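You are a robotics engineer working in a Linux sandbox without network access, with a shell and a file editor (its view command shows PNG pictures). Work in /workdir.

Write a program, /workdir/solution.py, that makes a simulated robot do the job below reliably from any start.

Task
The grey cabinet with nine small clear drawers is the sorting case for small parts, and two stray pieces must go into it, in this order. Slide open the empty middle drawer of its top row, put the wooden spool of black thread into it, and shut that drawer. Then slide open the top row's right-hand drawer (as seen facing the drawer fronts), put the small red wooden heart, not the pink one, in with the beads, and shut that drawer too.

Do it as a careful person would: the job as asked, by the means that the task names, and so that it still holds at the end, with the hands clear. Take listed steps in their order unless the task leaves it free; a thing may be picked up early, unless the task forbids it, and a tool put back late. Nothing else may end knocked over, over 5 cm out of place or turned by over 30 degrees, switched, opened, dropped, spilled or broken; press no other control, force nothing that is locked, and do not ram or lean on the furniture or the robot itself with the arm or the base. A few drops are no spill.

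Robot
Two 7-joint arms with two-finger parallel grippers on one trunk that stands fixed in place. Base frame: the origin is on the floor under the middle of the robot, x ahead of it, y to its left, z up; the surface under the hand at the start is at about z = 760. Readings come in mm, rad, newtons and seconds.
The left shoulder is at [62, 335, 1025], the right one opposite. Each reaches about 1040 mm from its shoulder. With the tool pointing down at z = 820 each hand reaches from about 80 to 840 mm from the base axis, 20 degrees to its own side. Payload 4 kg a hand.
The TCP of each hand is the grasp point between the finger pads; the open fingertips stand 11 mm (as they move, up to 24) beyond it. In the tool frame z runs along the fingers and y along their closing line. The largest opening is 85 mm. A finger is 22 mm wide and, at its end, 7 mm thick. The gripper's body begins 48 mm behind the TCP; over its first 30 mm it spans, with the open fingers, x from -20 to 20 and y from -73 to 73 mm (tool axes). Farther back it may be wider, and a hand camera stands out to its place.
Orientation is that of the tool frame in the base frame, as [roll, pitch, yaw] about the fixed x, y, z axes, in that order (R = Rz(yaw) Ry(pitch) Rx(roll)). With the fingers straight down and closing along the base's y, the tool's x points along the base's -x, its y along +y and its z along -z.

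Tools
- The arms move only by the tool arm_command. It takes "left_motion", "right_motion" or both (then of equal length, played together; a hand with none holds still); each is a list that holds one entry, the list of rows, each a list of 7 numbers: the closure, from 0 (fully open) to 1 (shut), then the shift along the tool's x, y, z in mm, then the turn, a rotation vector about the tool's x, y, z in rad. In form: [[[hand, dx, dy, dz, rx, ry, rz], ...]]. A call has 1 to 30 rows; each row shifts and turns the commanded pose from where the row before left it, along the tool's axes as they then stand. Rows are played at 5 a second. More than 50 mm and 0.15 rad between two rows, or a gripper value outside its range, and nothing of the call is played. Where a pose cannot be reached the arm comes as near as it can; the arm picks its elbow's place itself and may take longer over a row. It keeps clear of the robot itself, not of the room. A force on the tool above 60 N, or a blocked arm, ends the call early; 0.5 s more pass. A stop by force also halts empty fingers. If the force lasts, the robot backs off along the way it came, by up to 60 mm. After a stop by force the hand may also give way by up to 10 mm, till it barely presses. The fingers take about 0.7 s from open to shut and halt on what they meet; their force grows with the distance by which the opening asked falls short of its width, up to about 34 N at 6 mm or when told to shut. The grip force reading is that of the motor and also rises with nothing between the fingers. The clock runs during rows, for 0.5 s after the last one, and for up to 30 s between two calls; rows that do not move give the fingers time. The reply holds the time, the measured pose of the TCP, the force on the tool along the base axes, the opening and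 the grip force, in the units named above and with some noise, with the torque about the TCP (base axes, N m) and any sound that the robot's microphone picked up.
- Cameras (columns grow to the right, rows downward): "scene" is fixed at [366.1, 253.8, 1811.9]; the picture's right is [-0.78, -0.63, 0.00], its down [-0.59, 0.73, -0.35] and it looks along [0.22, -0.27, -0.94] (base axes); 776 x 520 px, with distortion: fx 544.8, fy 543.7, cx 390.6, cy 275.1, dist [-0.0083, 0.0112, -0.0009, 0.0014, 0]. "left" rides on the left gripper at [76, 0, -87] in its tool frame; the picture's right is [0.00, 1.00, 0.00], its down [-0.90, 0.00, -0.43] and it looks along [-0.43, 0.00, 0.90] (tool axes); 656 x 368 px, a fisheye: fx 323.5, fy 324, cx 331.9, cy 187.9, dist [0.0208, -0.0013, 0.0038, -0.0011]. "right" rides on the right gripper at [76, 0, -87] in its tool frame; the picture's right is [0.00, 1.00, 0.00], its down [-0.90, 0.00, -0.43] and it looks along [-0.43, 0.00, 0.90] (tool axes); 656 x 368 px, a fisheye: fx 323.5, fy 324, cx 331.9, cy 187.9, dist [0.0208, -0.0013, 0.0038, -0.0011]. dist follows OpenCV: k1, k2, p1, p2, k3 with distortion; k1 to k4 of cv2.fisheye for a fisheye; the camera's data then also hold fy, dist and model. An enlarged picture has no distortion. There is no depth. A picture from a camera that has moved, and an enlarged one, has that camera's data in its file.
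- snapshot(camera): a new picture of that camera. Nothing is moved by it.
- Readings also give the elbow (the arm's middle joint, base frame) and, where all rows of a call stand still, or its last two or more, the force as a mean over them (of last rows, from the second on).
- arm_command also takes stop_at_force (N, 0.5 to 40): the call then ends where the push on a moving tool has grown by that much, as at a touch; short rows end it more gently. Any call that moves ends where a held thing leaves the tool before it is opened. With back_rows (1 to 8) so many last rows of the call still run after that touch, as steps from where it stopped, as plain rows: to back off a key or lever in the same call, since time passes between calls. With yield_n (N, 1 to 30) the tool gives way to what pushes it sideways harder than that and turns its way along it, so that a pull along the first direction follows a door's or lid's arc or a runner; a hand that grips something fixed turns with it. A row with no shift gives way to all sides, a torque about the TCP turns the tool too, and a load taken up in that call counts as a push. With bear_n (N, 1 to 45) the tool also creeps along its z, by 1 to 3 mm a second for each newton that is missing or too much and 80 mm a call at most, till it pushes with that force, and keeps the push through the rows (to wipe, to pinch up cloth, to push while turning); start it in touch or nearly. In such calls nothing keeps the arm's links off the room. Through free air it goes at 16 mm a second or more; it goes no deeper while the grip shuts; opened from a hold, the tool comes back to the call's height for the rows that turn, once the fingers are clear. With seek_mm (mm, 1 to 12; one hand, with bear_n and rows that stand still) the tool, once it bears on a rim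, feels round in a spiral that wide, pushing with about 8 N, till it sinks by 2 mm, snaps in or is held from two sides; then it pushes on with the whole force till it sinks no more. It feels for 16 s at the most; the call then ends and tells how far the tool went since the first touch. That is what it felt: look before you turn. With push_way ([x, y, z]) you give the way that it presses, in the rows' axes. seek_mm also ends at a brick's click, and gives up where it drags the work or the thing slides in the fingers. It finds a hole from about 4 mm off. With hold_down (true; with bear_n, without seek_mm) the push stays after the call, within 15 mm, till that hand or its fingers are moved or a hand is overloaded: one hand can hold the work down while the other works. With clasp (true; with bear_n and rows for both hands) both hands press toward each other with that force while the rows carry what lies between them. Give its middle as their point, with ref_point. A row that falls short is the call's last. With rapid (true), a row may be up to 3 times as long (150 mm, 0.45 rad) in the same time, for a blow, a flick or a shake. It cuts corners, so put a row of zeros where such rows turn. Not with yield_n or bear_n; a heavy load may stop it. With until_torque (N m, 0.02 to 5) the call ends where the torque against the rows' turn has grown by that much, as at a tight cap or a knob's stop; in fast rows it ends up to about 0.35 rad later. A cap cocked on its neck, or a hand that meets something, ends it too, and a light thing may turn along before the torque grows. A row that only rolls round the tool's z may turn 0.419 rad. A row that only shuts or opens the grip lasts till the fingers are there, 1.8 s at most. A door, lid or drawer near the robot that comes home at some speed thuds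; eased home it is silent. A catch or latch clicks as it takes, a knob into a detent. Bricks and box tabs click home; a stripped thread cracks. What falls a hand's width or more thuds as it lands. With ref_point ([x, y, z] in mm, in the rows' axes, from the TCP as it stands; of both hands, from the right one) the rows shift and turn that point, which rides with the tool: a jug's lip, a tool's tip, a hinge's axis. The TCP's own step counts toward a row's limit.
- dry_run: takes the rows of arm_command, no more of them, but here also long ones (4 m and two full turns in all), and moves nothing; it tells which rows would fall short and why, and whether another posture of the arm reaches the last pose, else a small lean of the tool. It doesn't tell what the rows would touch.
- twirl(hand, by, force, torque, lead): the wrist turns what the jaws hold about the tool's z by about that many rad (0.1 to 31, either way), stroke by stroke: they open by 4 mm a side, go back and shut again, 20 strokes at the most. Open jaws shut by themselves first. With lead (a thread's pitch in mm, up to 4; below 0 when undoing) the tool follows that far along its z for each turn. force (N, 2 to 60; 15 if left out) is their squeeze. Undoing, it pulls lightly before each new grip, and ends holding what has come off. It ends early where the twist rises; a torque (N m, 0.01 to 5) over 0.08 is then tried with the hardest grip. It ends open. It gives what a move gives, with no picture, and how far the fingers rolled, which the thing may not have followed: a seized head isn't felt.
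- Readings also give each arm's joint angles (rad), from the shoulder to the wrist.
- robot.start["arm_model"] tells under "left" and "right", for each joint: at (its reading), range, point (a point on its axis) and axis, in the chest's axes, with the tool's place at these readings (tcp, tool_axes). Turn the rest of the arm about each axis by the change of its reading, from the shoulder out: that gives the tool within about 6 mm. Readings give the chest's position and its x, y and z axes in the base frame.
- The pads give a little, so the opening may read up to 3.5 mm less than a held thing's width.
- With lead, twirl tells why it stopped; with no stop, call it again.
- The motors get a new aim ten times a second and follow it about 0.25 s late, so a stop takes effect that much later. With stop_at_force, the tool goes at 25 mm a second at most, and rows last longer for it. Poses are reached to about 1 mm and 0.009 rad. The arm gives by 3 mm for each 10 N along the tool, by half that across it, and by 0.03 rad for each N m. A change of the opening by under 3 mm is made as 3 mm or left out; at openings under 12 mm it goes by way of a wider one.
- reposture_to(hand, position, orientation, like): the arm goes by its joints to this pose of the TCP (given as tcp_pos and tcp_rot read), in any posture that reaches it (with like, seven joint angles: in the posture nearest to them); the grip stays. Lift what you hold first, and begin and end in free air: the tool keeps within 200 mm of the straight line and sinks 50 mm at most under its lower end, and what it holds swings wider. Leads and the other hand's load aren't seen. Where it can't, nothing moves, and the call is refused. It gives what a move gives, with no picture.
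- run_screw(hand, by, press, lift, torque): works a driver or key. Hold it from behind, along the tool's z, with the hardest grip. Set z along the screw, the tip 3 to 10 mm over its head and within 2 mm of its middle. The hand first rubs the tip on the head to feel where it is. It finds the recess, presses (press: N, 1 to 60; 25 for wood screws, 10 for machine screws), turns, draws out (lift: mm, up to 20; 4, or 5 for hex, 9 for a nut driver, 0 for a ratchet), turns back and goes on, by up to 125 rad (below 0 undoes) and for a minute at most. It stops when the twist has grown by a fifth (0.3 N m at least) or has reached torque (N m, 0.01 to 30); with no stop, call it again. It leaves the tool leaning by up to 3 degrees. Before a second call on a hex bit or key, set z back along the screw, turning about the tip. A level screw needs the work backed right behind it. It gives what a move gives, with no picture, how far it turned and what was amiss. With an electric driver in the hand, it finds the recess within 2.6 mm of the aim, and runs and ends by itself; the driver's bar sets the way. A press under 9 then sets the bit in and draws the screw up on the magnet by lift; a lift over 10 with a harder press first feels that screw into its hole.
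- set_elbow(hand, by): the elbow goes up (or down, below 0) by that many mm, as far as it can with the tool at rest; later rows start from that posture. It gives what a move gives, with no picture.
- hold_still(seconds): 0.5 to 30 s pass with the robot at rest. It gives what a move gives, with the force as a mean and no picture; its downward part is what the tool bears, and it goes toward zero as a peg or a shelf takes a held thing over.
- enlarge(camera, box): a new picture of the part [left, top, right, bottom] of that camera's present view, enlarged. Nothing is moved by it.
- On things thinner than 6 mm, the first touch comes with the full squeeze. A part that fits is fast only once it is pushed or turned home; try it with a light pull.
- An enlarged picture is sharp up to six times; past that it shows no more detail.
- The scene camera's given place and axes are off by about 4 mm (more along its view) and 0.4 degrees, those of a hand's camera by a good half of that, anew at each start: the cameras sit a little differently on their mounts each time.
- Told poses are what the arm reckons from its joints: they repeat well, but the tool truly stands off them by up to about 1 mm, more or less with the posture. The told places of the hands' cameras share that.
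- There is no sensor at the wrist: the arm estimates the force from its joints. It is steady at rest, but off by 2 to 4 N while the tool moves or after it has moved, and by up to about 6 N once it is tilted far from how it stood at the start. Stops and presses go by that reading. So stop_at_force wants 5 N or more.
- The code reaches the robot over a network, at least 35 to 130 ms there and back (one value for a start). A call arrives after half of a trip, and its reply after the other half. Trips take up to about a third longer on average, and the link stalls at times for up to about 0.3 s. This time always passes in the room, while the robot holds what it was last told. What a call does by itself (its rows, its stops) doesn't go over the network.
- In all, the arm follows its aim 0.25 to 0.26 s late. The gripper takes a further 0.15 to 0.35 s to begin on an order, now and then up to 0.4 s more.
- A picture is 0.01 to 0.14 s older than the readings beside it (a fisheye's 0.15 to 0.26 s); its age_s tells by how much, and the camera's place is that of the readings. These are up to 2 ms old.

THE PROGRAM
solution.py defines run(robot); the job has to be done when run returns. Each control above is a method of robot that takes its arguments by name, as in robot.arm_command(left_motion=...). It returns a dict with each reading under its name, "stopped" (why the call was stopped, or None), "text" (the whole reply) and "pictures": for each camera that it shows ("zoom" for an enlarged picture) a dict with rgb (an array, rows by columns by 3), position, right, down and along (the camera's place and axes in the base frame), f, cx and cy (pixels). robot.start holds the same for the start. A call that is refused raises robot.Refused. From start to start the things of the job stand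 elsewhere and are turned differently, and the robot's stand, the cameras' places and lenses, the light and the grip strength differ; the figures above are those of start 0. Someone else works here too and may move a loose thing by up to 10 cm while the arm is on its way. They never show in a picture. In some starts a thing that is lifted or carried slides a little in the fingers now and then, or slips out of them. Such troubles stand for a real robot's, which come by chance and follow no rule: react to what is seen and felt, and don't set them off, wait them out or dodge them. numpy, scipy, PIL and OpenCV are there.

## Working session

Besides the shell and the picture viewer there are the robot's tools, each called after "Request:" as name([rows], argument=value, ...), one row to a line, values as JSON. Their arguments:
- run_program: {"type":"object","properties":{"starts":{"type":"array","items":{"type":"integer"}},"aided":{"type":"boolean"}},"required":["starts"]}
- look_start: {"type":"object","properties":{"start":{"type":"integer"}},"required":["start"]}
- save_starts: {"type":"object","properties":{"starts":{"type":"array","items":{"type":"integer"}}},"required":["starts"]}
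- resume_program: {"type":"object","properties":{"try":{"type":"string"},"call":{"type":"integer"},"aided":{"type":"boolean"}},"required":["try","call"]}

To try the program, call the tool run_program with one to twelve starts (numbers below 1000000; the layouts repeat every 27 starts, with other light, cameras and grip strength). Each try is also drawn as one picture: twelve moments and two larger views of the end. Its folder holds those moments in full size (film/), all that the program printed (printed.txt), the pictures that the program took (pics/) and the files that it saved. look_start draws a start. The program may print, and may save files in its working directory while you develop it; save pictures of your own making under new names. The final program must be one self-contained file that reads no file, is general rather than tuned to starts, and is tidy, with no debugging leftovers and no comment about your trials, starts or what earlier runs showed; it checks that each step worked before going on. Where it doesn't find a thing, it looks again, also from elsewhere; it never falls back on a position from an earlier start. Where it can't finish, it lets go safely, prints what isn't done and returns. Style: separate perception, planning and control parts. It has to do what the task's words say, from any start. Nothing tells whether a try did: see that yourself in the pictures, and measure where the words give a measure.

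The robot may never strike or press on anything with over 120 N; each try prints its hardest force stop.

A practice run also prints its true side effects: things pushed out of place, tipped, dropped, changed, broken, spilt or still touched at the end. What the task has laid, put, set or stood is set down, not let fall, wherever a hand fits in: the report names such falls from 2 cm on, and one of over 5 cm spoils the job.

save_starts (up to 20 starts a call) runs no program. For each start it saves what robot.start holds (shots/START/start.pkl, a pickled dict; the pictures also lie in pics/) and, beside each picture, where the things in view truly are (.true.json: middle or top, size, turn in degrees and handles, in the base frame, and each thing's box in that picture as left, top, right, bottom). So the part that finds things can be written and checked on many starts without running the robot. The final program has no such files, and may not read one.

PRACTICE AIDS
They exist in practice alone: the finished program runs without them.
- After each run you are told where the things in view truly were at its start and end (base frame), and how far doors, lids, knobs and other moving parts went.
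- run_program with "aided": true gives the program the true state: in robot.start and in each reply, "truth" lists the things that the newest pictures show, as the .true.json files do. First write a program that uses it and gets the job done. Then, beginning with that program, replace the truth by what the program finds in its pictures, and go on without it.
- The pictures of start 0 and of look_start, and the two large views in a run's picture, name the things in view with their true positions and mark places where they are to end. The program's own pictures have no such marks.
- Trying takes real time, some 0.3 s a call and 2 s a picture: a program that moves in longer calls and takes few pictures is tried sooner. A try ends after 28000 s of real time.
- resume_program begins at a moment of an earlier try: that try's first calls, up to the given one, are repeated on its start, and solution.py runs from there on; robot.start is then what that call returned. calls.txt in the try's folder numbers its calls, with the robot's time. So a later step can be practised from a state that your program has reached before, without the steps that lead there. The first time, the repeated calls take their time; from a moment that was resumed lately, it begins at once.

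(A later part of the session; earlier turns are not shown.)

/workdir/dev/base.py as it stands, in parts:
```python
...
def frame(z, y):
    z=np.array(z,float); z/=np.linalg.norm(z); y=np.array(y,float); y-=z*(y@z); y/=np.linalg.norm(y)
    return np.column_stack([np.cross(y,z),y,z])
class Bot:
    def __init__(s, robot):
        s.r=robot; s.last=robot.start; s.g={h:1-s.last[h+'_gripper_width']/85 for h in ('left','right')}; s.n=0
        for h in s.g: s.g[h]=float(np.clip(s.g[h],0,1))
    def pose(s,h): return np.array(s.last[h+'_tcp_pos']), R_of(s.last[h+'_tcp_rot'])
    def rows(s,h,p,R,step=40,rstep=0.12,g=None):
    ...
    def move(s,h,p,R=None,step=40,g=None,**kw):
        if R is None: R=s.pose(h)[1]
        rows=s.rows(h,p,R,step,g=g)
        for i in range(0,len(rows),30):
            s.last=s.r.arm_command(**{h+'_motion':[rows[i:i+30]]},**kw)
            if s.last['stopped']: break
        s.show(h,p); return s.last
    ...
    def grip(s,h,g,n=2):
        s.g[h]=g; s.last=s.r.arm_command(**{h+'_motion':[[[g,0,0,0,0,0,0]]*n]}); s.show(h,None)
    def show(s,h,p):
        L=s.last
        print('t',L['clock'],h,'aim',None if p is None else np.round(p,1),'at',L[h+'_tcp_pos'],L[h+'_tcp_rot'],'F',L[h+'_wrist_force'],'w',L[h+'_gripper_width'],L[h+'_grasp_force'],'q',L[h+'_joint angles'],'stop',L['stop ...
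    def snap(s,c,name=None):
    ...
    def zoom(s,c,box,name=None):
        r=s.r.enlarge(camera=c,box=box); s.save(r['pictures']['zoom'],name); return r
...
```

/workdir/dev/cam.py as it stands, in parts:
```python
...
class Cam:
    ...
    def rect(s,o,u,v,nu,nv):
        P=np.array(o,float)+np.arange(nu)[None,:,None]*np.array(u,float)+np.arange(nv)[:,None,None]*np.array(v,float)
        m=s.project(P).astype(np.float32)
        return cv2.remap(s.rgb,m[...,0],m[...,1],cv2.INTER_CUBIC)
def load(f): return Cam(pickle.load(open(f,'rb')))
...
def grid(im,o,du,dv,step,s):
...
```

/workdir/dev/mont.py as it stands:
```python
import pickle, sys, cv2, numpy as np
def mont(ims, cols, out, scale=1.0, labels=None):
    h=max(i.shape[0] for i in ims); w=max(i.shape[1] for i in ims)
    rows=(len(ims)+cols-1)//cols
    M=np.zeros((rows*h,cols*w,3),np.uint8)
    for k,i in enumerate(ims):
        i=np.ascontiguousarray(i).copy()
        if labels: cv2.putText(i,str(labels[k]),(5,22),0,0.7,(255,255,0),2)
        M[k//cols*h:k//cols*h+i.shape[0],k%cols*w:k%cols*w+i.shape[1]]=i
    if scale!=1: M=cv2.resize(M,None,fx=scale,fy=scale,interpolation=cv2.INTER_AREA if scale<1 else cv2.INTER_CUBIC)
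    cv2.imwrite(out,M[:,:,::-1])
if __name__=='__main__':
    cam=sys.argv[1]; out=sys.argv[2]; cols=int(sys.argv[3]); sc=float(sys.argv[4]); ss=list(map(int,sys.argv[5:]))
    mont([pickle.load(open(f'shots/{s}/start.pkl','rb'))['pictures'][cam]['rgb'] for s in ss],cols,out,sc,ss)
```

Request:
run_program(starts=[0], aided=true)

```text
start 0: the program ran to its end; ended at 63 s after 41 calls; force stops 0; side effects: bead cabinet is still touched; picture: runs/004_start0/film.png
truly, at the start (base frame, mm): top middle trimmings cabinet drawer middle [800.0, 70.0, 929.0], slid to 0.0 (shut 0.0, open 117.0); thread spool middle [433.0, 295.0, 781.0], turned -65.0 degrees; top right trimmings cabinet drawer middle [800.0, -46.0, 929.0], slid to 0.0 (shut 0.0, open 117.0); wooden heart middle [639.0, -158.0, 762.0], turned -17.0 degrees; top right trimmings cabinet drawer inside top [801.0, -46.0, 913.0], turned -90.0 degrees
truly, at the end (base frame, mm): top middle trimmings cabinet drawer middle [797.0, 69.0, 929.0], slid to 0.0 (shut 0.0, open 117.0); thread spool middle [433.0, 295.0, 781.0], turned -65.0 degrees; top right trimmings cabinet drawer middle [680.0, -47.0, 929.0], slid to 116.5 (shut 0.0, open 117.0); wooden heart middle [639.0, -158.0, 762.0], turned -17.0 degrees; top right trimmings cabinet drawer inside top [682.0, -47.0, 913.0], turned -90.0 degrees; wooden bead middle [656.0, -47.0, 922.0], turned -90.0 degrees; wooden bead middle [656.0, -72.0, 922.0], turned -90.0 degrees; wooden bead middle [657.0, -21.0, 922.0], turned -90.0 degrees; wooden bead middle [630.0, -58.0, 922.0], turned -90.0 degrees; wooden bead middle [630.0, -34.0, 922.0], turned -90.0 degrees; wooden bead middle [630.0, -82.0, 922.0], turned -90.0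 degrees; wooden bead middle [631.0, -10.0, 922.0], turned -90.0 degrees; purple ribbon reel middle [759.0, -23.0, 850.0], turned 60.0 degrees; purple ribbon reel middle [763.0, -71.0, 850.0], turned 60.0 degrees; middle right trimmings cabinet drawer middle [797.0, -47.0, 858.0], slid to 0.0 (shut 0.0, open 117.0); pink ribbon reel middle [763.0, 45.0, 850.0], turned 30.0 degrees
truly, parts that move: top middle trimmings cabinet drawer slides from 0 (shut) to 117 (open) mm: 0 at the start, 0 to 0 on the way, 0 at the end; top right trimmings cabinet drawer slides from 0 (shut) to 117 (open) mm: 0 at the start, 0 to 117 on the way, 116.5 at the end; middle right trimmings cabinet drawer slides from 0 (shut) to 117 (open) mm: 0 at the start, 0 to 0 on the way, 0 at the end
 along as the tool got pics []
t 40.1 right aim [ 692.  -46. 1010.] at [691.2, -46.3, 963.7] [3.138, 0.0, 3.14] F [-0.7, 0.8, -1.6] w 33.2 0.1 q [0.419, 1.21, -0.019, 0.038, 0.016, 1.892, 2.719] stop None pics []
t 41.0 right aim [ 692.  -46. 1010.] at [689.9, -47.2, 969.9] [3.138, 0.002, -3.08] F [0.0, -1.0, -2.0] w 33.2 0.0 q [0.419, 1.208, -0.019, 0.023, 0.016, 1.908, 2.782] stop None pics []
t 42.3 right aim [692. -46. 965.] at [691.2, -45.7, 965.9] [-3.138, 0.006, -2.807] F [-0.4, 0.8, 0.0] w 33.2 0.1 q [0.422, 1.201, -0.019, 0.052, 0.023, 1.885, 3.054] stop None pics []
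t 46.6 right aim [692. -46. 925.] at [691.9, -45.6, 938.2] [-3.141, -0.004, -2.782] F [0.6, -1.2, 2.3] w 32.9 0.0 q [0.38, 1.164, -0.374, 0.255, 0.346, 1.742, 3.026] stop stopped in row 18 (right hand): the force on the tool changed by as much as was asked; the commanded pose now lies on the row's line, as far along as the tool got pics []
t 48.1 right aim [ 692.  -46. 1010.] at [691.1, -45.9, 964.4] [3.14, 0.002, -2.787] F [-0.4, 0.3, -2.1] w 33.2 0.0 q [0.415, 1.215, -0.358, 0.04, 0.351, 1.887, 3.067] stop None pics []
t 48.9 right aim [ 692.  -46. 1010.] at [691.1, -45.9, 964.4] [3.14, 0.002, -2.787] F [-0.3, 0.3, -2.2] w 33.2 0.1 q [0.415, 1.215, -0.358, 0.04, 0.351, 1.887, 3.067] stop None pics []
t 58.5 right aim [692. -46. 965.] at [689.4, -46.9, 964.2] [3.14, 0.009, -2.672] F [-2.0, 0.3, -1.5] w 33.2 0.2 q [0.363, 1.262, -1.855, 0.183, 1.792, 1.918, 3.06] stop None pics []
t 61.7 right aim [692. -46. 925.] at [688.1, -46.8, 942.0] [-3.138, 0.021, -2.562] F [-3.2, 0.1, -0.8] w 32.9 0.0 q [0.271, 1.302, -1.792, 0.398, 1.676, 1.885, 3.042] stop stopped in row 13 (right hand): the force on the tool changed by as much as was asked; the commanded pose now lies on the row's line, as far along as the tool got pics []
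t 62.6 right aim [ 692.  -46. 1010.] at [688.3, -47.2, 941.8] [-3.133, 0.015, -2.559] F [-3.3, -1.0, 0.2] w 32.9 0.0 q [0.279, 1.3, -1.787, 0.38, 1.679, 1.887, 3.056] stop None pics []
    top middle trimmings c [797.0, 69.0, 929.0] 0.0  
    top right trimmings ca [680.0, -47.0, 929.0] 116.5  
    wooden bead [656.0, -47.0, 922.0]  -90.0 0
    wooden bead [656.0, -72.0, 922.0]  -90.0 0
    wooden bead [657.0, -21.0, 922.0]  -90.0 0
    wooden bead [630.0, -58.0, 922.0]  -90.0 0
    wooden bead [630.0, -34.0, 922.0]  -90.0 0
    wooden bead [630.0, -82.0, 922.0]  -90.0 0
    wooden bead [631.0, -10.0, 922.0]  -90.0 0
    middle right trimmings [797.0, -47.0, 858.0] 0.0
```

```bash
cd /workdir; sed -e 's/pics \[\]//; s/stopped in row/row/; s/: the force on the tool changed.*//' runs/004_start0/printed.txt | grep -v bead | head -32; cd runs/004_start0; python3 -c "
import sys; sys.path.insert(0,'/workdir/dev')
from mont import *
N=['b','c','d','e','f','g0']
mont([pickle.load(open(n+'.pkl','rb'))['rgb'] for n in N],2,'/workdir/view/x.png',1.0,N)
"
```

```text
t 1.5 left aim [ 330  300 1196] at [330.0, 300.9, 1196.5] [-3.14, 0.0, 3.141] F [-1.1, -2.6, -0.6] w 85.0 0.0 q [0.269, -0.093, 0.145, 1.464, 0.012, 1.768, 3.019] stop None 
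t 3.9 right aim [648.2 -46.  976. ] at [648.2, -46.1, 976.0] [-3.133, 0.78, -3.133] F [-1.1, -2.6, -0.9] w 85.0 0.1 q [0.883, 0.552, 0.347, 1.686, 0.768, 0.38, 1.861] stop None 
t 5.8 right aim [708.2 -46.  946. ] at [708.1, -46.8, 945.9] [3.129, 0.79, 3.135] F [0.8, 0.3, -1.0] w 85.0 0.0 q [0.757, 0.679, 0.291, 1.557, 0.75, 0.325, 1.902] stop None 
t 6.8 right aim None at [708.1, -46.9, 946.3] [3.129, 0.79, 3.135] F [0.7, 0.4, -1.2] w 85.0 0.0 q [0.757, 0.679, 0.293, 1.557, 0.75, 0.325, 1.902] stop None 
t 7.8 right aim None at [708.1, -46.9, 946.2] [3.129, 0.79, 3.135] F [0.8, 0.4, -1.1] w 85.0 0.1 q [0.757, 0.679, 0.293, 1.557, 0.75, 0.325, 1.902] stop None 
t 10.1 right aim None at [708.0, -46.1, 946.7] [3.129, 0.791, 3.131] F [0.5, 0.2, -0.7] w 67.2 34.2 q [0.761, 0.681, 0.295, 1.553, 0.75, 0.33, 1.899] stop None 
t 11.0 right aim [705.2 -46.  946. ] at [706.5, -46.0, 946.8] [3.133, 0.787, 3.131] F [3.6, -1.3, 0.9] w 67.2 33.7 q [0.761, 0.679, 0.29, 1.553, 0.749, 0.339, 1.901] stop None 
t 11.8 right aim [702.2 -46.  946. ] at [702.5, -45.9, 946.8] [3.136, 0.791, 3.134] F [3.6, -0.5, 2.2] w 67.2 33.1 q [0.778, 0.674, 0.305, 1.569, 0.757, 0.332, 1.885] stop None 
t 12.6 right aim [698.2 -46.  946. ] at [697.6, -46.3, 946.6] [3.141, 0.787, 3.14] F [3.7, -1.8, 4.6] w 67.2 33.4 q [0.787, 0.668, 0.311, 1.58, 0.763, 0.333, 1.878] stop None 
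t 13.6 right aim [688.2 -46.  946. ] at [688.2, -46.1, 946.6] [-3.133, 0.78, -3.135] F [1.2, -1.2, 5.1] w 67.2 33.8 q [0.799, 0.654, 0.312, 1.6, 0.768, 0.339, 1.873] stop None 
t 15.2 right aim [668.2 -46.  946. ] at [668.0, -46.6, 946.1] [-3.133, 0.787, -3.128] F [1.3, -0.6, 3.8] w 67.2 34.1 q [0.869, 0.63, 0.377, 1.674, 0.806, 0.3, 1.806] stop None 
t 17.0 right aim [638.2 -46.  946. ] at [638.5, -46.6, 945.8] [-3.131, 0.782, -3.129] F [3.3, -3.0, 5.4] w 67.2 33.6 q [0.96, 0.595, 0.443, 1.756, 0.841, 0.284, 1.731] stop None 
t 19.0 right aim [608.2 -46.  946. ] at [607.6, -46.5, 945.5] [-3.135, 0.787, -3.136] F [3.8, -3.7, 3.0] w 67.2 33.3 q [1.098, 0.574, 0.564, 1.843, 0.848, 0.251, 1.665] stop None 
t 20.2 right aim [594.2 -46.  946. ] at [594.7, -46.0, 945.1] [-3.137, 0.785, -3.14] F [2.6, -3.1, 4.5] w 67.2 33.2 q [1.143, 0.564, 0.595, 1.874, 0.862, 0.248, 1.632] stop None 
    top middle trimmings c [799.0, 70.0, 929.0] 0.0  
    top right trimmings ca [685.0, -46.0, 929.0] 113.7  
    middle right trimmings [799.0, -46.0, 858.0] 0.0  
t 22.6 right aim [586.2 -46.  946. ] at [587.7, -44.7, 945.2] [3.136, 0.786, 3.129] F [8.2, -1.8, 1.3] w 67.2 32.4 q [1.168, 0.559, 0.609, 1.888, 0.864, 0.25, 1.609] stop None 
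    top middle trimmings c [796.0, 69.0, 929.0] 0.0  
    top right trimmings ca [678.0, -46.0, 929.0] 117.0  
    middle right trimmings [795.0, -47.0, 858.0] 0.0  
t 25.2 right aim None at [587.2, -44.6, 945.1] [3.136, 0.784, 3.127] F [1.9, -2.6, -1.1] w 85.0 0.1 q [1.168, 0.559, 0.607, 1.888, 0.864, 0.25, 1.607] stop None 
t 26.2 right aim [ 558.2  -46.  1006. ] at [557.3, -47.6, 1005.9] [3.123, 0.784, 3.135] F [1.8, -0.4, -1.5] w 85.0 0.1 q [1.159, 0.375, 0.504, 1.894, 0.833, 0.422, 1.714] stop None 
t 29.0 right aim [ 682.  -46. 1060.] at [668.4, -45.1, 1053.5] [-3.138, 0.082, -3.14] F [-1.5, -0.6, -1.4] w 85.0 0.1 q [0.447, 1.011, -0.075, 0.194, 0.11, 1.866, 2.695] stop None 
    top middle trimmings c [796.0, 69.0, 929.0] 0.0  
    top right trimmings ca [678.0, -46.0, 929.0] 117.0  
    middle right trimmings [795.0, -47.0, 858.0] 0.0  
t 30.4 right aim [ 692.  -46. 1010.] at [673.1, -45.5, 1044.3] [-3.14, 0.066, 3.142] F [1.0, -0.8, -0.2] w 33.2 0.0 q [0.445, 1.086, -0.061, 0.054, 0.093, 1.943, 2.707] stop None 
t 34.4 right aim [692. -46. 965.] at [691.9, -46.1, 964.0] [3.14, 0.004, 3.14] F [-1.0, -1.7, -0.8] w 33.2 0.0 q [0.421, 1.201, -0.024, 0.058, 0.024, 1.878, 2.719] stop None 
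t 38.7 right aim [692. -46. 925.] at [692.5, -45.3, 936.3] [3.14, 0.007, 3.14] F [-0.6, 0.7, -1.0] w 32.9 0.1 q [0.415, 1.126, -0.038, 0.321, 0.037, 1.688, 2.712] stop row 18 (right hand)
t 40.1 right aim [ 692.  -46. 1010.] at [691.2, -46.3, 963.7] [3.138, 0.0, 3.14] F [-0.7, 0.8, -1.6] w 33.2 0.1 q [0.419, 1.21, -0.019, 0.038, 0.016, 1.892, 2.719] stop None 
t 41.0 right aim [ 692.  -46. 1010.] at [689.9, -47.2, 969.9] [3.138, 0.002, -3.08] F [0.0, -1.0, -2.0] w 33.2 0.0 q [0.419, 1.208, -0.019, 0.023, 0.016, 1.908, 2.782] stop None 
```

View /workdir/view/x.png

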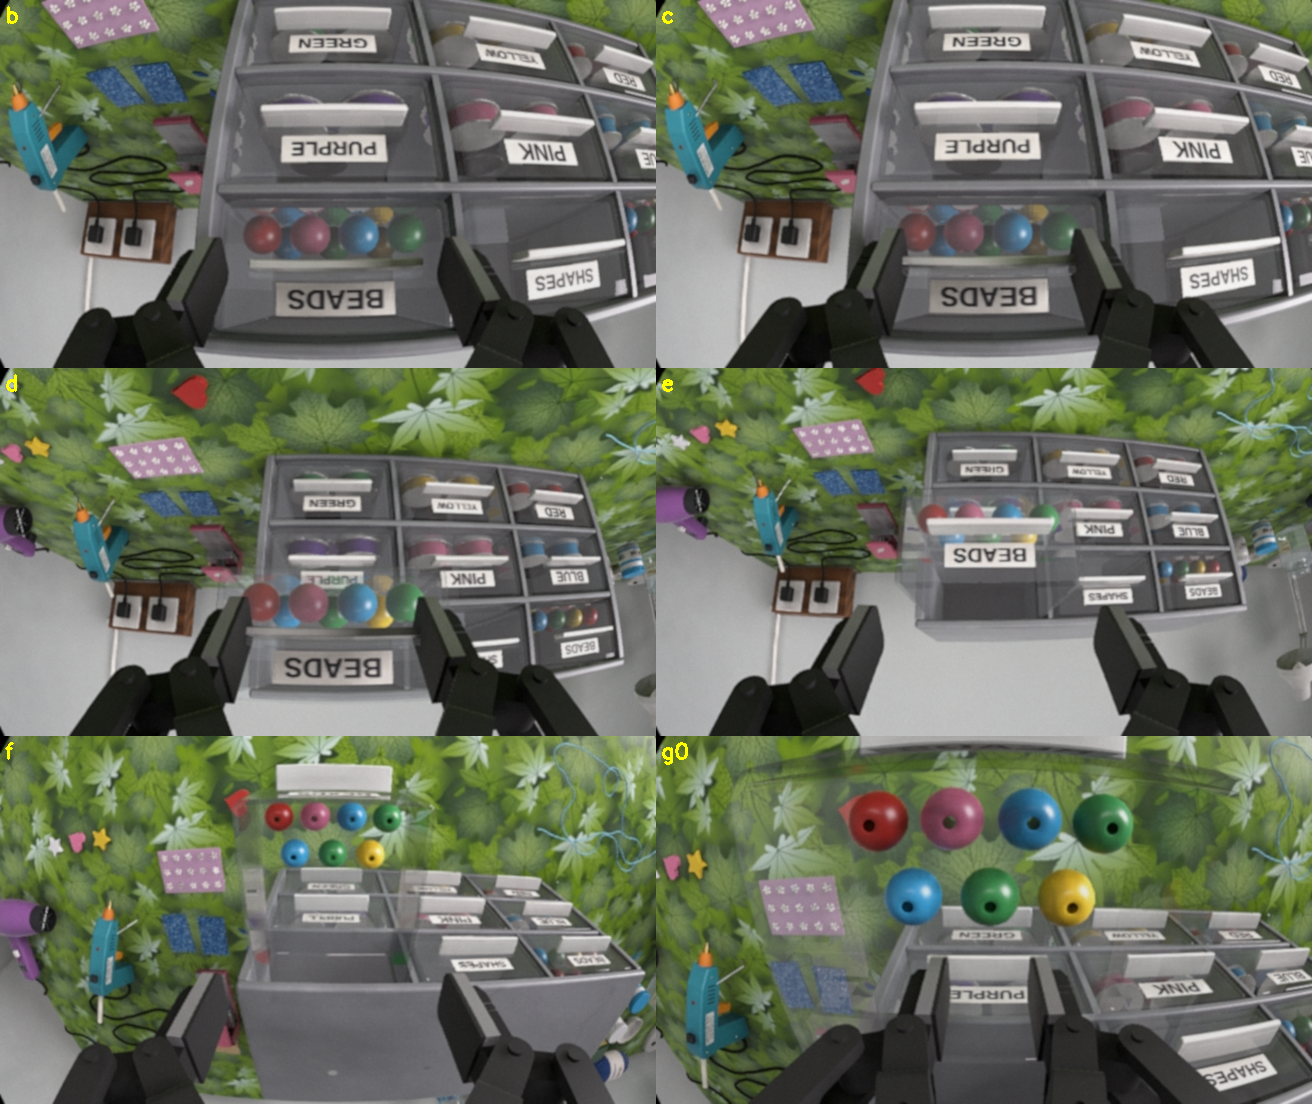

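```bash
cd /workdir; cat > dev/e3.py <<'E'
def run(robot):
    b=Bot(robot)
    b.move('left',[250,480,1196])
    P=np.array([680,50,1150.])
    b.move('right',[480,-150,1150],frame([0.5,0,-0.8],[-1,0,0]))
    b.move('right',[560,-50,1150],frame([0.7,0,-0.7],[0,-1,0]))
    import itertools
    def shot(n):
        c=robot.start['pictures']['scene']; q=P-[130,0,0]-c['position']; u=c['f']*(q@c['right'])/(q@c['along'])+c['cx']; v=c['f']*(q@c['down'])/(q@c['along'])+c['cy']
        b.zoom('scene',[int(u-150),int(v-150),int(u+150),int(v+150)],n); pickle.dump(b.pose('right'),open(n+'_pose.pkl','wb'))
    b.move('right',P,frame([1,0,0],[0,-1,0])); shot('a')
    b.grip('right',1-30/85); shot('b')
    b.move('right',P,frame([1,0,0],[0,0,1])); shot('c')
    b.move('right',P,frame([1,0,0],[0,0.8,0.6])); 
    b.move('right',P,frame([1,0,0],[0,1,0])); shot('d')
E
cat dev/base.py dev/e3.py > solution.py
```

```text
(no output)
```

Request:
run_program(starts=[31], aided=true)

```text
start 31: the program ran to its end; ended at 20 s after 12 calls; force stops 0; side effects: none; picture: runs/005_start31/film.png
truly, at the start (base frame, mm): top middle trimmings cabinet drawer middle [850.0, 20.0, 929.0], slid to 0.0 (shut 0.0, open 117.0); thread spool middle [548.0, 313.0, 781.0], turned -35.0 degrees; top middle trimmings cabinet drawer inside top [852.0, 20.0, 913.0], turned -90.0 degrees; top right trimmings cabinet drawer middle [850.0, -96.0, 929.0], slid to 0.0 (shut 0.0, open 117.0); wooden heart middle [586.0, -127.0, 762.0], turned -34.0 degrees
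truly, at the end (base frame, mm): top middle trimmings cabinet drawer middle [850.0, 20.0, 929.0], slid to 0.0 (shut 0.0, open 117.0); thread spool middle [548.0, 313.0, 781.0], turned -35.0 degrees; top middle trimmings cabinet drawer inside top [852.0, 20.0, 913.0], turned -90.0 degrees; top right trimmings cabinet drawer middle [850.0, -96.0, 929.0], slid to 0.0 (shut 0.0, open 117.0); wooden heart middle [586.0, -127.0, 762.0], turned -34.0 degrees; top right trimmings cabinet drawer inside top [851.0, -96.0, 913.0], turned -90.0 degrees; wooden bead middle [800.0, 100.0, 922.0], turned -90.0 degrees; wooden bead middle [800.0, 124.0, 922.0], turned -90.0 degrees; wooden bead middle [800.0, 148.0, 922.0], turned -90.0 degrees; wooden bead middle [826.0, 110.0, 922.0], turned -90.0 degrees; wooden bead middle [800.0, -60.0, 922.0], turned -90.0 degrees; wooden bead middle [826.0, 136.0, 922.0], turned -90.0 degrees; wooden bead middle [800.0, 172.0, 922.0], turned -90.0 degrees; wooden bead middle [800.0, -84.0, 922.0], turned -90.0 degrees; top left trimmings cabinet drawer middle [850.0, 136.0, 929.0], slid to 0.0 (shut 0.0, open 117.0); wooden bead middle [826.0, 162.0, 922.0], turned -90.0 degrees
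truly, parts that move: top middle trimmings cabinet drawer slides from 0 (shut) to 117 (open) mm: 0 at the start, 0 to 0 on the way, 0 at the end; top right trimmings cabinet drawer slides from 0 (shut) to 117 (open) mm: 0 at the start, 0 to 0 on the way, 0 at the end; top left trimmings cabinet drawer slides from 0 (shut) to 117 (open) mm: 0 at the start, 0 to 0 on the way, 0 at the end; middle middle trimmings cabinet drawer slides from 0 (shut) to 117 (open) mm: 0 at the start, 0 to 0 on the way, 0 at the end
t 3.6 left aim [ 250  480 1196] at [249.9, 480.6, 1195.8] [-3.138, 0.0, 3.14] F [2.8, -0.6, 1.7] w 85.1 0.1 q [1.023, -0.529, 0.857, 1.539, 0.417, 1.936, 3.061] stop None pics []
t 7.0 right aim [ 480 -150 1150] at [472.4, -154.3, 1149.0] [-2.625, 0.042, -1.716] F [1.1, 0.8, 0.8] w 85.1 0.2 q [-0.243, 0.911, -2.154, 1.621, 1.377, 2.053, 3.06] stop None pics []
t 7.7 right aim [ 560  -50 1150] at [472.0, -153.4, 1149.1] [-2.621, 0.033, -1.716] F [1.1, 0.1, 0.9] w 85.1 0.1 q [-0.236, 0.904, -2.143, 1.62, 1.377, 2.054, 3.06] stop None pics []
t 8.5 right aim [ 680.   50. 1150.] at [472.4, -152.2, 1148.2] [-2.609, 0.03, -1.707] F [2.5, 0.7, 0.5] w 85.1 0.1 q [-0.234, 0.904, -2.142, 1.63, 1.384, 2.049, 3.061] stop None pics []
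t 10.3 right aim None at [472.4, -152.2, 1148.2] [-2.609, 0.03, -1.707] F [2.6, 0.7, 0.4] w 29.7 0.1 q [-0.234, 0.904, -2.142, 1.63, 1.384, 2.049, 3.061] stop None pics []
t 16.1 right aim [ 680.   50. 1150.] at [679.5, 50.5, 1149.5] [1.573, 0.002, 1.571] F [2.2, -1.1, -1.6] w 29.7 0.0 q [0.225, 1.21, -1.47, 1.616, 2.754, 1.801, -0.112] stop None pics []
t 18.4 right aim [ 680.   50. 1150.] at [680.8, 49.6, 1150.4] [1.569, 0.925, 1.567] F [3.0, -0.5, 0.0] w 29.7 0.0 q [0.291, 0.965, -1.108, 1.614, 2.477, 1.621, 0.524] stop None pics []
t 20.1 right aim [ 680.   50. 1150.] at [680.1, 50.3, 1149.4] [0.724, 1.571, 0.725] F [2.0, -1.3, -0.7] w 29.7 0.0 q [0.351, 0.88, -0.948, 1.621, 2.388, 1.536, 1.066] stop None pics []
```

```bash
cd /workdir; sed -i 's/frame(\[0.5,0,-0.8\],\[-1,0,0\])/frame([0.5,0,-0.8],[1,0,0])/' dev/e3.py; cat dev/base.py dev/e3.py > solution.py
```

```text
(no output)
```

Request:
run_program(starts=[31])

```text
start 31: the program ran to its end; ended at 22 s after 12 calls; force stops 0; side effects: none; picture: runs/006_start31/film.png
truly, at the start (base frame, mm): top middle trimmings cabinet drawer middle [850.0, 20.0, 929.0], slid to 0.0 (shut 0.0, open 117.0); thread spool middle [548.0, 313.0, 781.0], turned -35.0 degrees; top middle trimmings cabinet drawer inside top [852.0, 20.0, 913.0], turned -90.0 degrees; top right trimmings cabinet drawer middle [850.0, -96.0, 929.0], slid to 0.0 (shut 0.0, open 117.0); wooden heart middle [586.0, -127.0, 762.0], turned -34.0 degrees
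truly, at the end (base frame, mm): top middle trimmings cabinet drawer middle [850.0, 20.0, 929.0], slid to 0.0 (shut 0.0, open 117.0); thread spool middle [548.0, 313.0, 781.0], turned -35.0 degrees; top middle trimmings cabinet drawer inside top [852.0, 20.0, 913.0], turned -90.0 degrees; top right trimmings cabinet drawer middle [850.0, -96.0, 929.0], slid to 0.0 (shut 0.0, open 117.0); wooden heart middle [586.0, -127.0, 762.0], turned -34.0 degrees; top right trimmings cabinet drawer inside top [851.0, -96.0, 913.0], turned -90.0 degrees; wooden bead middle [800.0, 100.0, 922.0], turned -90.0 degrees; wooden bead middle [800.0, 124.0, 922.0], turned -90.0 degrees; wooden bead middle [800.0, 148.0, 922.0], turned -90.0 degrees; wooden bead middle [826.0, 110.0, 922.0], turned -90.0 degrees; wooden bead middle [800.0, -60.0, 922.0], turned -90.0 degrees; wooden bead middle [826.0, 136.0, 922.0], turned -90.0 degrees; wooden bead middle [800.0, 172.0, 922.0], turned -90.0 degrees; wooden bead middle [800.0, -84.0, 922.0], turned -90.0 degrees; top left trimmings cabinet drawer middle [850.0, 136.0, 929.0], slid to 0.0 (shut 0.0, open 117.0); wooden bead middle [826.0, 162.0, 922.0], turned -90.0 degrees
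truly, parts that move: top middle trimmings cabinet drawer slides from 0 (shut) to 117 (open) mm: 0 at the start, 0 to 0 on the way, 0 at the end; top right trimmings cabinet drawer slides from 0 (shut) to 117 (open) mm: 0 at the start, 0 to 0 on the way, 0 at the end; top left trimmings cabinet drawer slides from 0 (shut) to 117 (open) mm: 0 at the start, 0 to 0 on the way, 0 at the end; middle right trimmings cabinet drawer slides from 0 (shut) to 117 (open) mm: 0 at the start, 0 to 0 on the way, 0 at the end; middle middle trimmings cabinet drawer slides from 0 (shut) to 117 (open) mm: 0 at the start, 0 to 0 on the way, 0 at the end
t 3.6 left aim [ 250  480 1196] at [249.9, 480.6, 1195.8] [-3.138, 0.0, 3.14] F [2.8, -0.6, 1.7] w 85.1 0.1 q [1.023, -0.529, 0.857, 1.539, 0.417, 1.936, 3.061] stop None pics []
t 7.0 right aim [ 480 -150 1150] at [480.6, -149.3, 1149.3] [2.583, 0.0, 1.574] F [1.5, 0.3, 0.7] w 85.1 0.2 q [-0.257, 0.038, -0.888, 1.655, 0.403, 1.028, 0.817] stop None pics []
t 10.4 right aim [ 560  -50 1150] at [560.0, -50.6, 1150.2] [3.138, -0.78, -0.004] F [2.1, -1.1, 0.3] w 85.1 0.0 q [0.297, 0.279, -0.644, 1.543, 0.92, 1.011, -1.253] stop None pics []
t 12.5 right aim [ 680.   50. 1150.] at [679.6, 50.4, 1152.2] [-1.009, -1.564, -2.136] F [2.0, -0.7, 0.3] w 85.1 0.1 q [0.759, 0.667, -0.201, 1.634, 2.114, 1.173, -2.368] stop None pics []
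t 14.3 right aim None at [679.7, 50.1, 1151.8] [-0.948, -1.566, -2.196] F [2.1, -0.5, 0.2] w 29.7 0.1 q [0.759, 0.668, -0.201, 1.635, 2.114, 1.173, -2.37] stop None pics []
t 17.8 right aim [ 680.   50. 1150.] at [680.1, 50.1, 1149.6] [1.569, 0.003, 1.574] F [1.7, -0.4, 0.1] w 29.7 0.1 q [0.911, 0.653, 0.045, 1.649, 2.068, 1.056, -0.871] stop None pics []
t 20.0 right aim [ 680.   50. 1150.] at [680.4, 50.2, 1149.5] [1.564, 0.927, 1.57] F [1.8, -0.7, -0.4] w 29.7 0.1 q [1.014, 0.656, 0.208, 1.655, 2.04, 0.983, 0.002] stop None pics []
t 21.7 right aim [ 680.   50. 1150.] at [679.7, 50.4, 1149.4] [-3.005, 1.565, -3.006] F [1.3, -0.3, -0.1] w 29.7 0.0 q [1.075, 0.66, 0.3, 1.649, 2.002, 0.93, 0.642] stop None pics []
```

```bash
cd /workdir; cat > dev/t1.py <<'E'
import sys; sys.path.insert(0,'/workdir/dev')
from cam import *; from mont import mont
d='runs/006_start31/'
ims=[]
for n in 'abc':
    c=load(d+n+'.pkl'); p,R=pickle.load(open(d+n+'_pose.pkl','rb'))
    ax=R[:,1] if n in 'ab' else R[:,0]
    h=90 if n in 'ab' else 140
    s=3
    im=c.rect(p-R[:,2]*330-ax*h,R[:,2]/s,ax/s,370*s,2*h*s)
    im=(255*(im/255.)**0.6).astype(np.uint8)
    ims.append(grid(im,(-330,-h),1/s,1/s,20,s))
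cv2.imwrite('view/x.png',np.vstack(ims)[:,:,::-1])
E
python3 dev/t1.py
```

```text
(no output)
```

View /workdir/view/x.png

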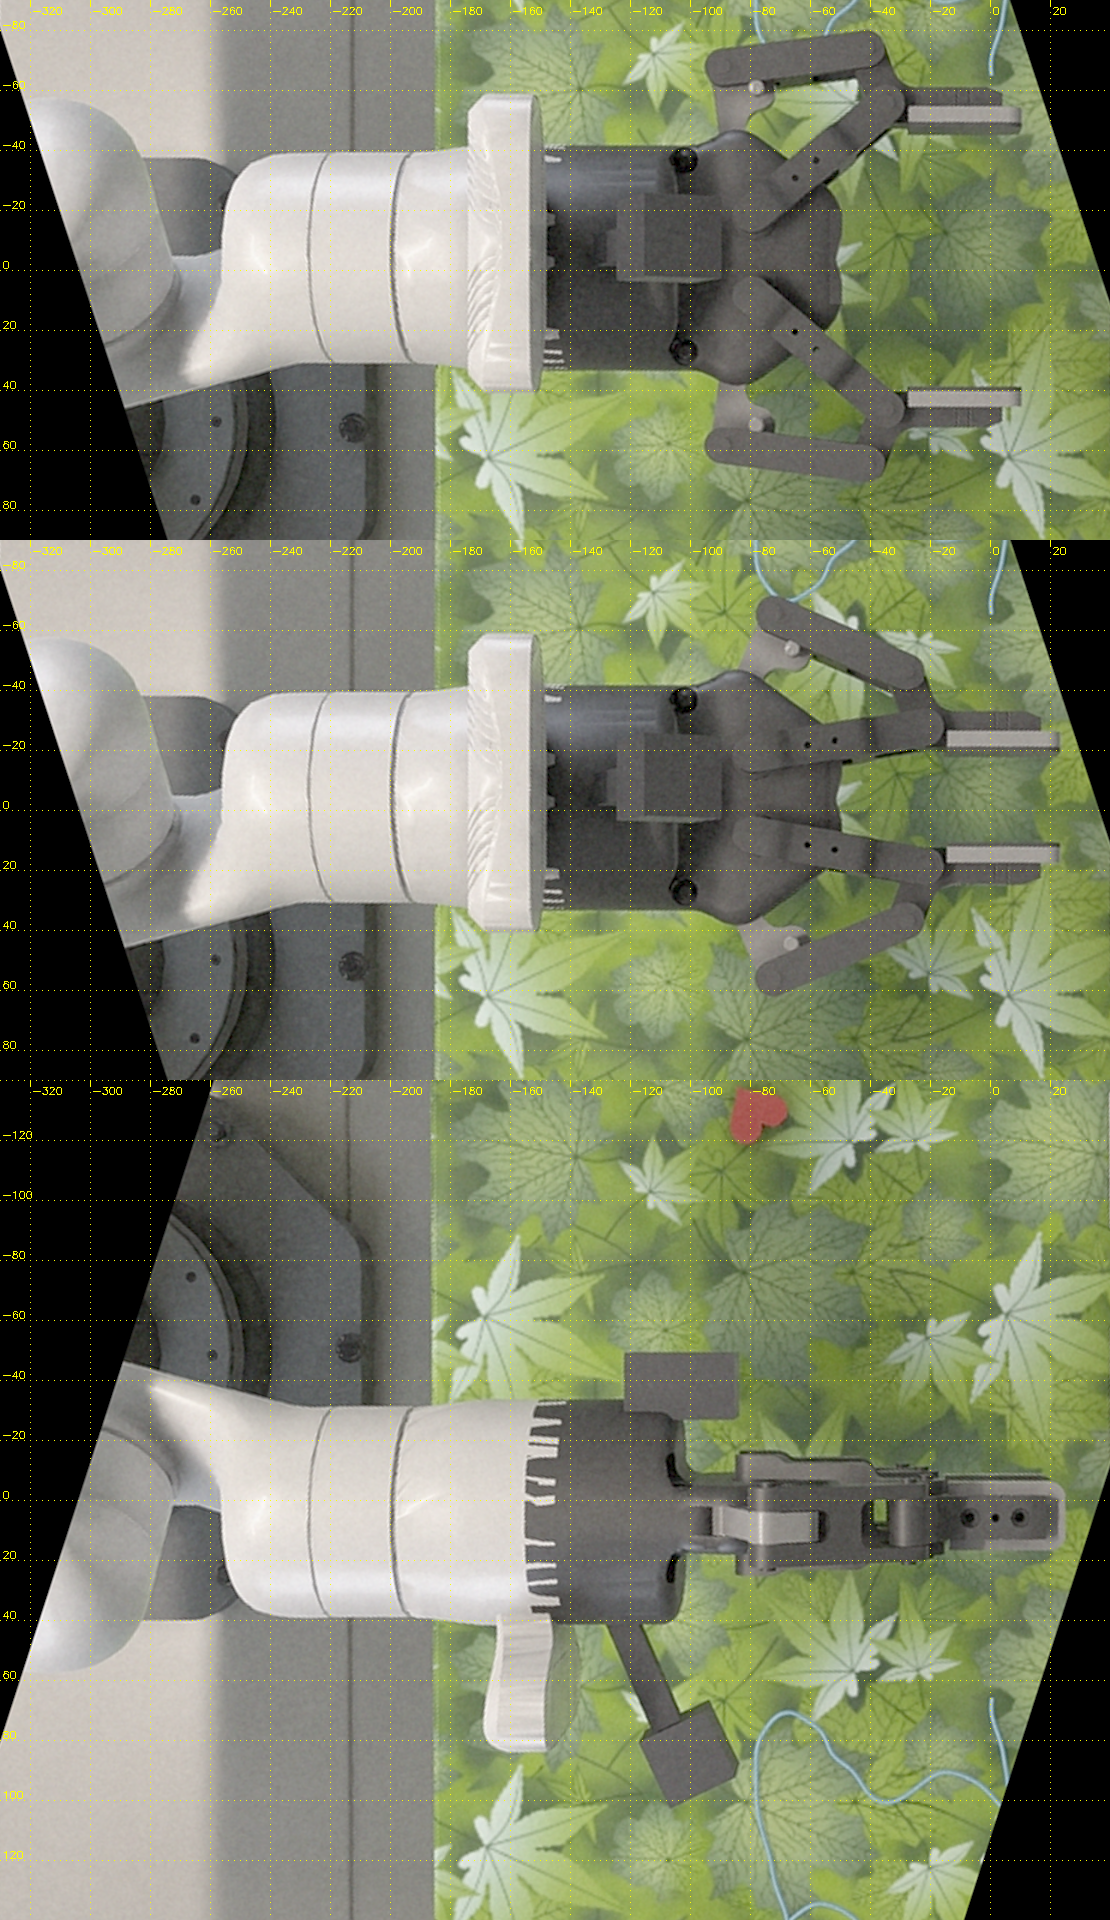

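```bash
cd /workdir; cat > dev/e4.py <<'E'
def tool(tilt,az=0.):
    t=np.radians(tilt); a=np.radians(az)
    return frame([np.sin(t)*np.cos(a),np.sin(t)*np.sin(a),-np.cos(t)],[np.sin(a),-np.cos(a),0])
SH={'left':np.array([62,335,1025.]),'right':np.array([62,-335,1025.])}
def span(h,p,R): return np.linalg.norm(np.array(p)-R[:,2]*309.5-SH[h])
def run(robot):
    b=Bot(robot); K={}
    def upd(r):
        for t in r['truth']: K[t['name']]=t
    upd(robot.start)
    def snap(c,n):
        robot.hold_still(seconds=0.5)
        r=robot.snapshot(camera=c); upd(r); p=dict(r['pictures'][c]); p['truth']=dict(K); p['seen']=r['truth']
        if c!='scene': p['tool']=b.pose(c); p['width']=b.last[c+'_gripper_width']
        pickle.dump(p,open(n+'.pkl','wb')); return r
    b.show=lambda h,p: (print(b.last['clock'],h,'short',np.round(np.array(b.last[h+'_tcp_pos'])-p,1),b.last[h+'_joint angles']) if p is not None and not b.last['stopped'] and np.linalg.norm(np.array(b.last[h+'_tcp_pos'])-p)>3 else None, print(b.last['clock'],h,'STOP',b.last['stopped'],b.last[h+'_tcp_pos'],b.last[h+'_wrist_force'],b.last[h+'_gripper_width']) if b.last['stopped'] else None)
    park={'left':[380,380,1100],'right':[380,-380,1100]}
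    names={0:'top middle trimmings cabinet drawer',1:'top right trimmings cabinet drawer'}
    for h,s in (('left',1),('right',-1)):
        b.move(h,[430,s*150,1130],frame([0.5,-s*0.15,-0.866],[0,1,0])); snap(h,'survey_'+h)
        H=np.array(K[names[0]]['handles'][0])
        b.move(h,[430,s*150,1130],frame([0,0,-1],[-s,0,0]))
        b.move(h,[430,s*150,1130],tool(0)); snap(h,'top_'+h)
        b.move(h,[H[0]-170,H[1]+s*20,950],tool(80)); snap(h,'front_'+h)
        b.move(h,park[h],tool(10))
    def slide(h,k,to,tag):
        d=K[names[k]]; H=np.array(d['handles'][0]); now=d['now']
        R=tool(58); P=H+[-14,0,1]
        b.move(h,P+[-110,0,40],R,g=0); snap(h,'pre_'+tag)
        b.move(h,P+[-30,0,5],R); b.move(h,P,R,step=10); F0=b.last[h+'_wrist_force']; b.grip(h,1,2)
        w=b.last[h+'_gripper_width']; Fs=[]
        for f in (0.1,0.5,0.9,1):
            b.move(h,P-[(to-now)*f,0,0],R,step=6 if 0.1<f<1 else 2); Fs.append(b.last[h+'_wrist_force'])
        b.grip(h,0,2); b.move(h,P-[(to-now)+30,0,-5],R); b.move(h,P+[-(to-now)-110,0,40],R); snap(h,'post_'+tag); snap('scene','spost_'+tag)
        print('slide',tag,'w',w,'F0',F0,Fs,'->',K[names[k]]['now'],'cab',[K[n]['centre'][0]+K[n]['now'] for n in names.values()],[K[n]['centre'][1] for n in names.values()],b.last[h+'_joint angles'])
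        b.move(h,park[h],tool(10))
    # spool
    h='left'; H=np.array(K[names[0]]['handles'][0]); goal=np.array([H[0]+10-50,H[1],913.])
    tilt=next(t for t in range(10,50,5) if span(h,goal+[0,0,110],tool(t))<715)
    for it in range(3):
        S=np.array(K['thread spool']['centre']); 
        az=min(range(-90,91,15),key=lambda a:abs(a)+3*max(0,400-span(h,S+[0,0,20],tool(tilt,a)))+3*max(0,span(h,S+[0,0,20],tool(tilt,a))-690))
        R=tool(tilt,az); P=np.array([S[0],S[1],796.])-R[:,2]*5
        b.move(h,P-R[:,2]*(130,60,60)[it],R,g=0); snap(h,'spool%d'%it)
        if it and np.allclose(S,K['thread spool']['centre'],atol=2): break
    print('spool tilt',tilt,'az',az,'it',it,b.last[h+'_joint angles'])
    b.move(h,P,R,step=15,g=1-60/85); snap(h,'spool_in'); b.grip(h,1,2); print('w',b.last[h+'_gripper_width'],b.last[h+'_grasp_force'])
    b.move(h,P+[0,0,40],R,step=15); snap(h,'spool_held'); print(K['thread spool'])
    b.move(h,[520,H[1]+290,850],tool(tilt)); 
    slide('right',0,113,'o0'); snap(h,'spool_held2'); print(K['thread spool'],b.last[h+'_gripper_width'])
    R=tool(tilt); Q=goal+[0,0,37.5]-R[:,2]*5
    b.move(h,[560,H[1]+190,1030],R); b.move(h,Q-R[:,2]*85,R); snap(h,'spool_over'); print(K['thread spool'],b.last[h+'_gripper_width'])
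    b.move(h,Q-R[:,2]*15,R,step=10,stop_at_force=6); b.move(h,Q,R,step=2,stop_at_force=6); snap(h,'spool_down'); print(K['thread spool'])
    b.grip(h,1-37/85,2); b.move(h,Q-R[:,2]*85,R,step=10); b.grip(h,0,1); snap(h,'spool_put'); print(K['thread spool'])
    b.move(h,park[h],tool(10)); slide('right',0,-1.5,'s0')
    # heart
    h='right'; H=np.array(K[names[1]]['handles'][0]); goal=np.array([H[0]+10-36,H[1],913.])
    tilt=next(t for t in range(0,50,5) if span(h,goal+[0,0,100],tool(t))<720)
    for it in range(3):
        S=np.array(K['wooden heart']['centre']); az=(K['wooden heart']['yaw']+90+120)%180-120
        R=tool(0,az); P=np.array([S[0],S[1],784.5])
        b.move(h,P-R[:,2]*(130,60,60)[it],R,g=0); snap(h,'heart%d'%it)
        if it and np.allclose(S,K['wooden heart']['centre'],atol=2): break
    b.move(h,P+[0,0,6],R,step=15,g=1-46/85); b.move(h,P-[0,0,8],R,step=1,stop_at_force=5); z=b.pose(h)[0][2]
    b.move(h,[P[0],P[1],z+2.5],R); snap(h,'heart_in'); b.grip(h,1,2); print('heart tilt',tilt,'az',az,'z',z,b.pose(h)[0],'w',b.last[h+'_gripper_width'],b.last[h+'_grasp_force'],b.last[h+'_wrist_force'])
    w=b.last[h+'_gripper_width']
    b.move(h,P+[0,0,40],R,step=15); snap(h,'heart_held'); print(K['wooden heart'])
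    b.move(h,[500,H[1]-290,850],tool(tilt)); 
    slide('left',1,113,'o1'); snap(h,'heart_held2'); print(K['wooden heart'],b.last[h+'_gripper_width'])
    R=tool(tilt); Q=goal+[0,0,2.5+16*np.sin(np.radians(tilt))+2]-R[:,2]*22
    b.move(h,[560,H[1]-190,1030],R); b.move(h,Q-R[:,2]*75,R); snap(h,'heart_over'); print(K['wooden heart'],b.last[h+'_gripper_width'])
    b.move(h,Q-R[:,2]*15,R,step=10,stop_at_force=6); b.move(h,Q,R,step=2,stop_at_force=6); snap(h,'heart_down'); print(K['wooden heart'])
    b.grip(h,1-(w+7)/85,2); print(b.last[h+'_wrist_force']); b.move(h,Q-R[:,2]*75,R,step=10); b.grip(h,0,1); snap(h,'heart_put'); print(K['wooden heart'])
    b.move(h,[500,-250,1060],tool(40)); slide('right',1,-1.5,'s1')
    d=robot.dry_run(right_motion=[[[0,0,0,100,0,0,0],[0,900,0,0,0,0,0]]]); print(d)
E
cat dev/base.py dev/e4.py > solution.py
```

```text
(no output)
```

Request:
run_program(starts=[0], aided=true)

```text
start 0: the program ran to its end; ended at 236 s after 157 calls; force stops 0; side effects: none; picture: runs/007_start0/film.png
truly, at the start (base frame, mm): top middle trimmings cabinet drawer middle [800.0, 70.0, 929.0], slid to 0.0 (shut 0.0, open 117.0); thread spool middle [433.0, 295.0, 781.0], turned -65.0 degrees; top right trimmings cabinet drawer middle [800.0, -46.0, 929.0], slid to 0.0 (shut 0.0, open 117.0); wooden heart middle [639.0, -158.0, 762.0], turned -17.0 degrees; top right trimmings cabinet drawer inside top [801.0, -46.0, 913.0], turned -90.0 degrees
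truly, at the end (base frame, mm): top middle trimmings cabinet drawer middle [794.0, 69.0, 929.0], slid to 0.0 (shut 0.0, open 117.0); thread spool middle [786.0, 69.0, 934.0], turned -154.0 degrees; top right trimmings cabinet drawer middle [795.0, -47.0, 929.0], slid to 0.1 (shut 0.0, open 117.0); wooden heart middle [805.0, -47.0, 915.0], turned 91.0 degrees; top right trimmings cabinet drawer inside top [796.0, -47.0, 913.0], turned -90.0 degrees; length of yarn middle [626.0, 397.0, 768.0]; wooden bead middle [744.0, 221.0, 922.0], turned -90.0 degrees; wooden heart middle [665.0, -416.0, 762.0], turned -40.0 degrees; wooden star middle [670.0, -367.0, 762.0], turned -65.0 degrees; wooden bead middle [744.0, 197.0, 922.0], turned -90.0 degrees
truly, parts that move: top middle trimmings cabinet drawer slides from 0 (shut) to 117 (open) mm: 0 at the start, 0 to 110 on the way, 0 at the end; top right trimmings cabinet drawer slides from 0 (shut) to 117 (open) mm: 0 at the start, 0 to 113.1 on the way, 0.1 at the end; top left trimmings cabinet drawer slides from 0 (shut) to 117 (open) mm: 0 at the start, 0 to 0 on the way, 0 at the end; bottom left trimmings cabinet drawer slides from 0 (shut) to 117 (open) mm: 0 at the start, 0 to 0 on the way, 0 at the end; middle left trimmings cabinet drawer slides from 0 (shut) to 117 (open) mm: 0 at the start, 0 to 0 on the way, 0 at the end; middle middle trimmings cabinet drawer slides from 0 (shut) to 117 (open) mm: 0 at the start, 0 to 0 on the way, 0 at the end; middle right trimmings cabinet drawer slides from 0 (shut) to 117 (open) mm: 0 at the start, 0 to 0.1 on the way, 0 at the end
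name': 'wooden heart', 'centre': [692.0, -47.0, 915.0], 'size': [32.0, 29.0, 5.0], 'yaw': 91.0, 'tilt': 0, 'foot_top_z': [913.0, 918.0]}
228.2 right short [ 2.7 -2.4 -1.1] [0.848, 0.663, 0.264, 1.808, 1.873, 0.456, -2.431]
slide s1 w 67.2 F0 [-1.1, -0.5, -0.6] [[0.2, -0.1, 2.8], [-0.9, -1.4, 1.8], [-0.4, 0.7, 3.0], [-3.6, -1.3, 2.5]] -> 0.1 cab [794.0, 795.1] [69.0, -47.0] [0.99, 0.497, 0.248, 1.99, 1.775, 0.572, -2.393]
{'stopped': None, 'text': 'right hand would fall short: row 2 (row 2: joint 4 at its end (1 is at the shoulder); short by 530.0 mm and 0.0 rad; no clear posture reaches the last pose from here)', 'right hand would fall short': 'row 2 (row 2: joint 4 at its end (1 is at the shoulder); short by 530.0 mm and 0.0 rad; no clear posture reaches the last pose from here)', 'truth': [{'name': 'top middle trimmings cabinet drawer', 'centre': [794.0, 69.0, 929.0], 'handles': [[716.0, 69.0, 944.0]], 'moves': 'slides', 'axis': [-1.0, -0.01, 0.0], 'now': 0.0, 'shut_open': [0.0, 117.0]}, {'name': 'thread spool', 'centre': [786.0, 69.0, 934.0], 'size': [28.0, 28.0, 43.0], 'yaw': -154.0, 'tilt': 0, 'foot_top_z': [913.0, 956.0]}, {'name': 'top middle trimmings cabinet drawer inside', 'top': [796.0, 69.0, 913.0], 'size': [102.0, 135.0], 'yaw': -90.0}, {'name': 'top right trimmings cabinet drawer', 'centre': [795.0, -47.0, 929.0], 'handles': [[717.0, -47.0, 944.0]], 'moves': 'slides', 'axis': [-1.0, -0.01, 0.0], 'now': 0.1, 'shut_open': [0.0, 117.0]}, {'name': 'wooden heart', 'centre': [805.0, -47.0, 915.0], 'size': [32.0, 29.0, 5.0], 'yaw': 91.0, 'tilt': 0, 'foot_top_z': [913.0, 918.0]}, {'name': 'top right trimmings cabinet drawer inside', 'top': [796.0, -47.0, 913.0], 'size': [102.0, 135.0], 'yaw': -90.0}, {'name': 'length of yarn', 'centre': [626.0, 397.0, 768.0], 'corners':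 [[600.0, 664.0, 874.0], [591.0, 668.0, 884.0], [542.0, 240.0, 763.0], [658.0, 226.0, 761.0]], 'top_z': 884.0}, {'name': 'wooden bead', 'centre': [744.0, 221.0, 922.0], 'size': [20.0, 19.0, 19.0], 'yaw': -90.0, 'tilt': 0, 'foot_top_z': [913.0, 932.0]}, {'name': 'wooden heart', 'centre': [665.0, -416.0, 762.0], 'size': [32.0, 29.0, 5.0], 'yaw': -40.0, 'tilt': 0, 'foot_top_z': [760.0, 765.0]}, {'name': 'wooden bead', 'centre': [744.0, 197.0, 922.0], 'size': [20.0, 19.0, 19.0], 'yaw': -90.0, 'tilt': 0, 'foot_top_z': [913.0, 932.0]}, {'name': 'wooden star', 'centre': [670.0, -367.0, 762.0], 'size': [31.0, 32.0, 5.0], 'yaw': -65.0, 'tilt': 0, 'foot_top_z': [760.0, 765.0]}], 'pictures': {}}
```

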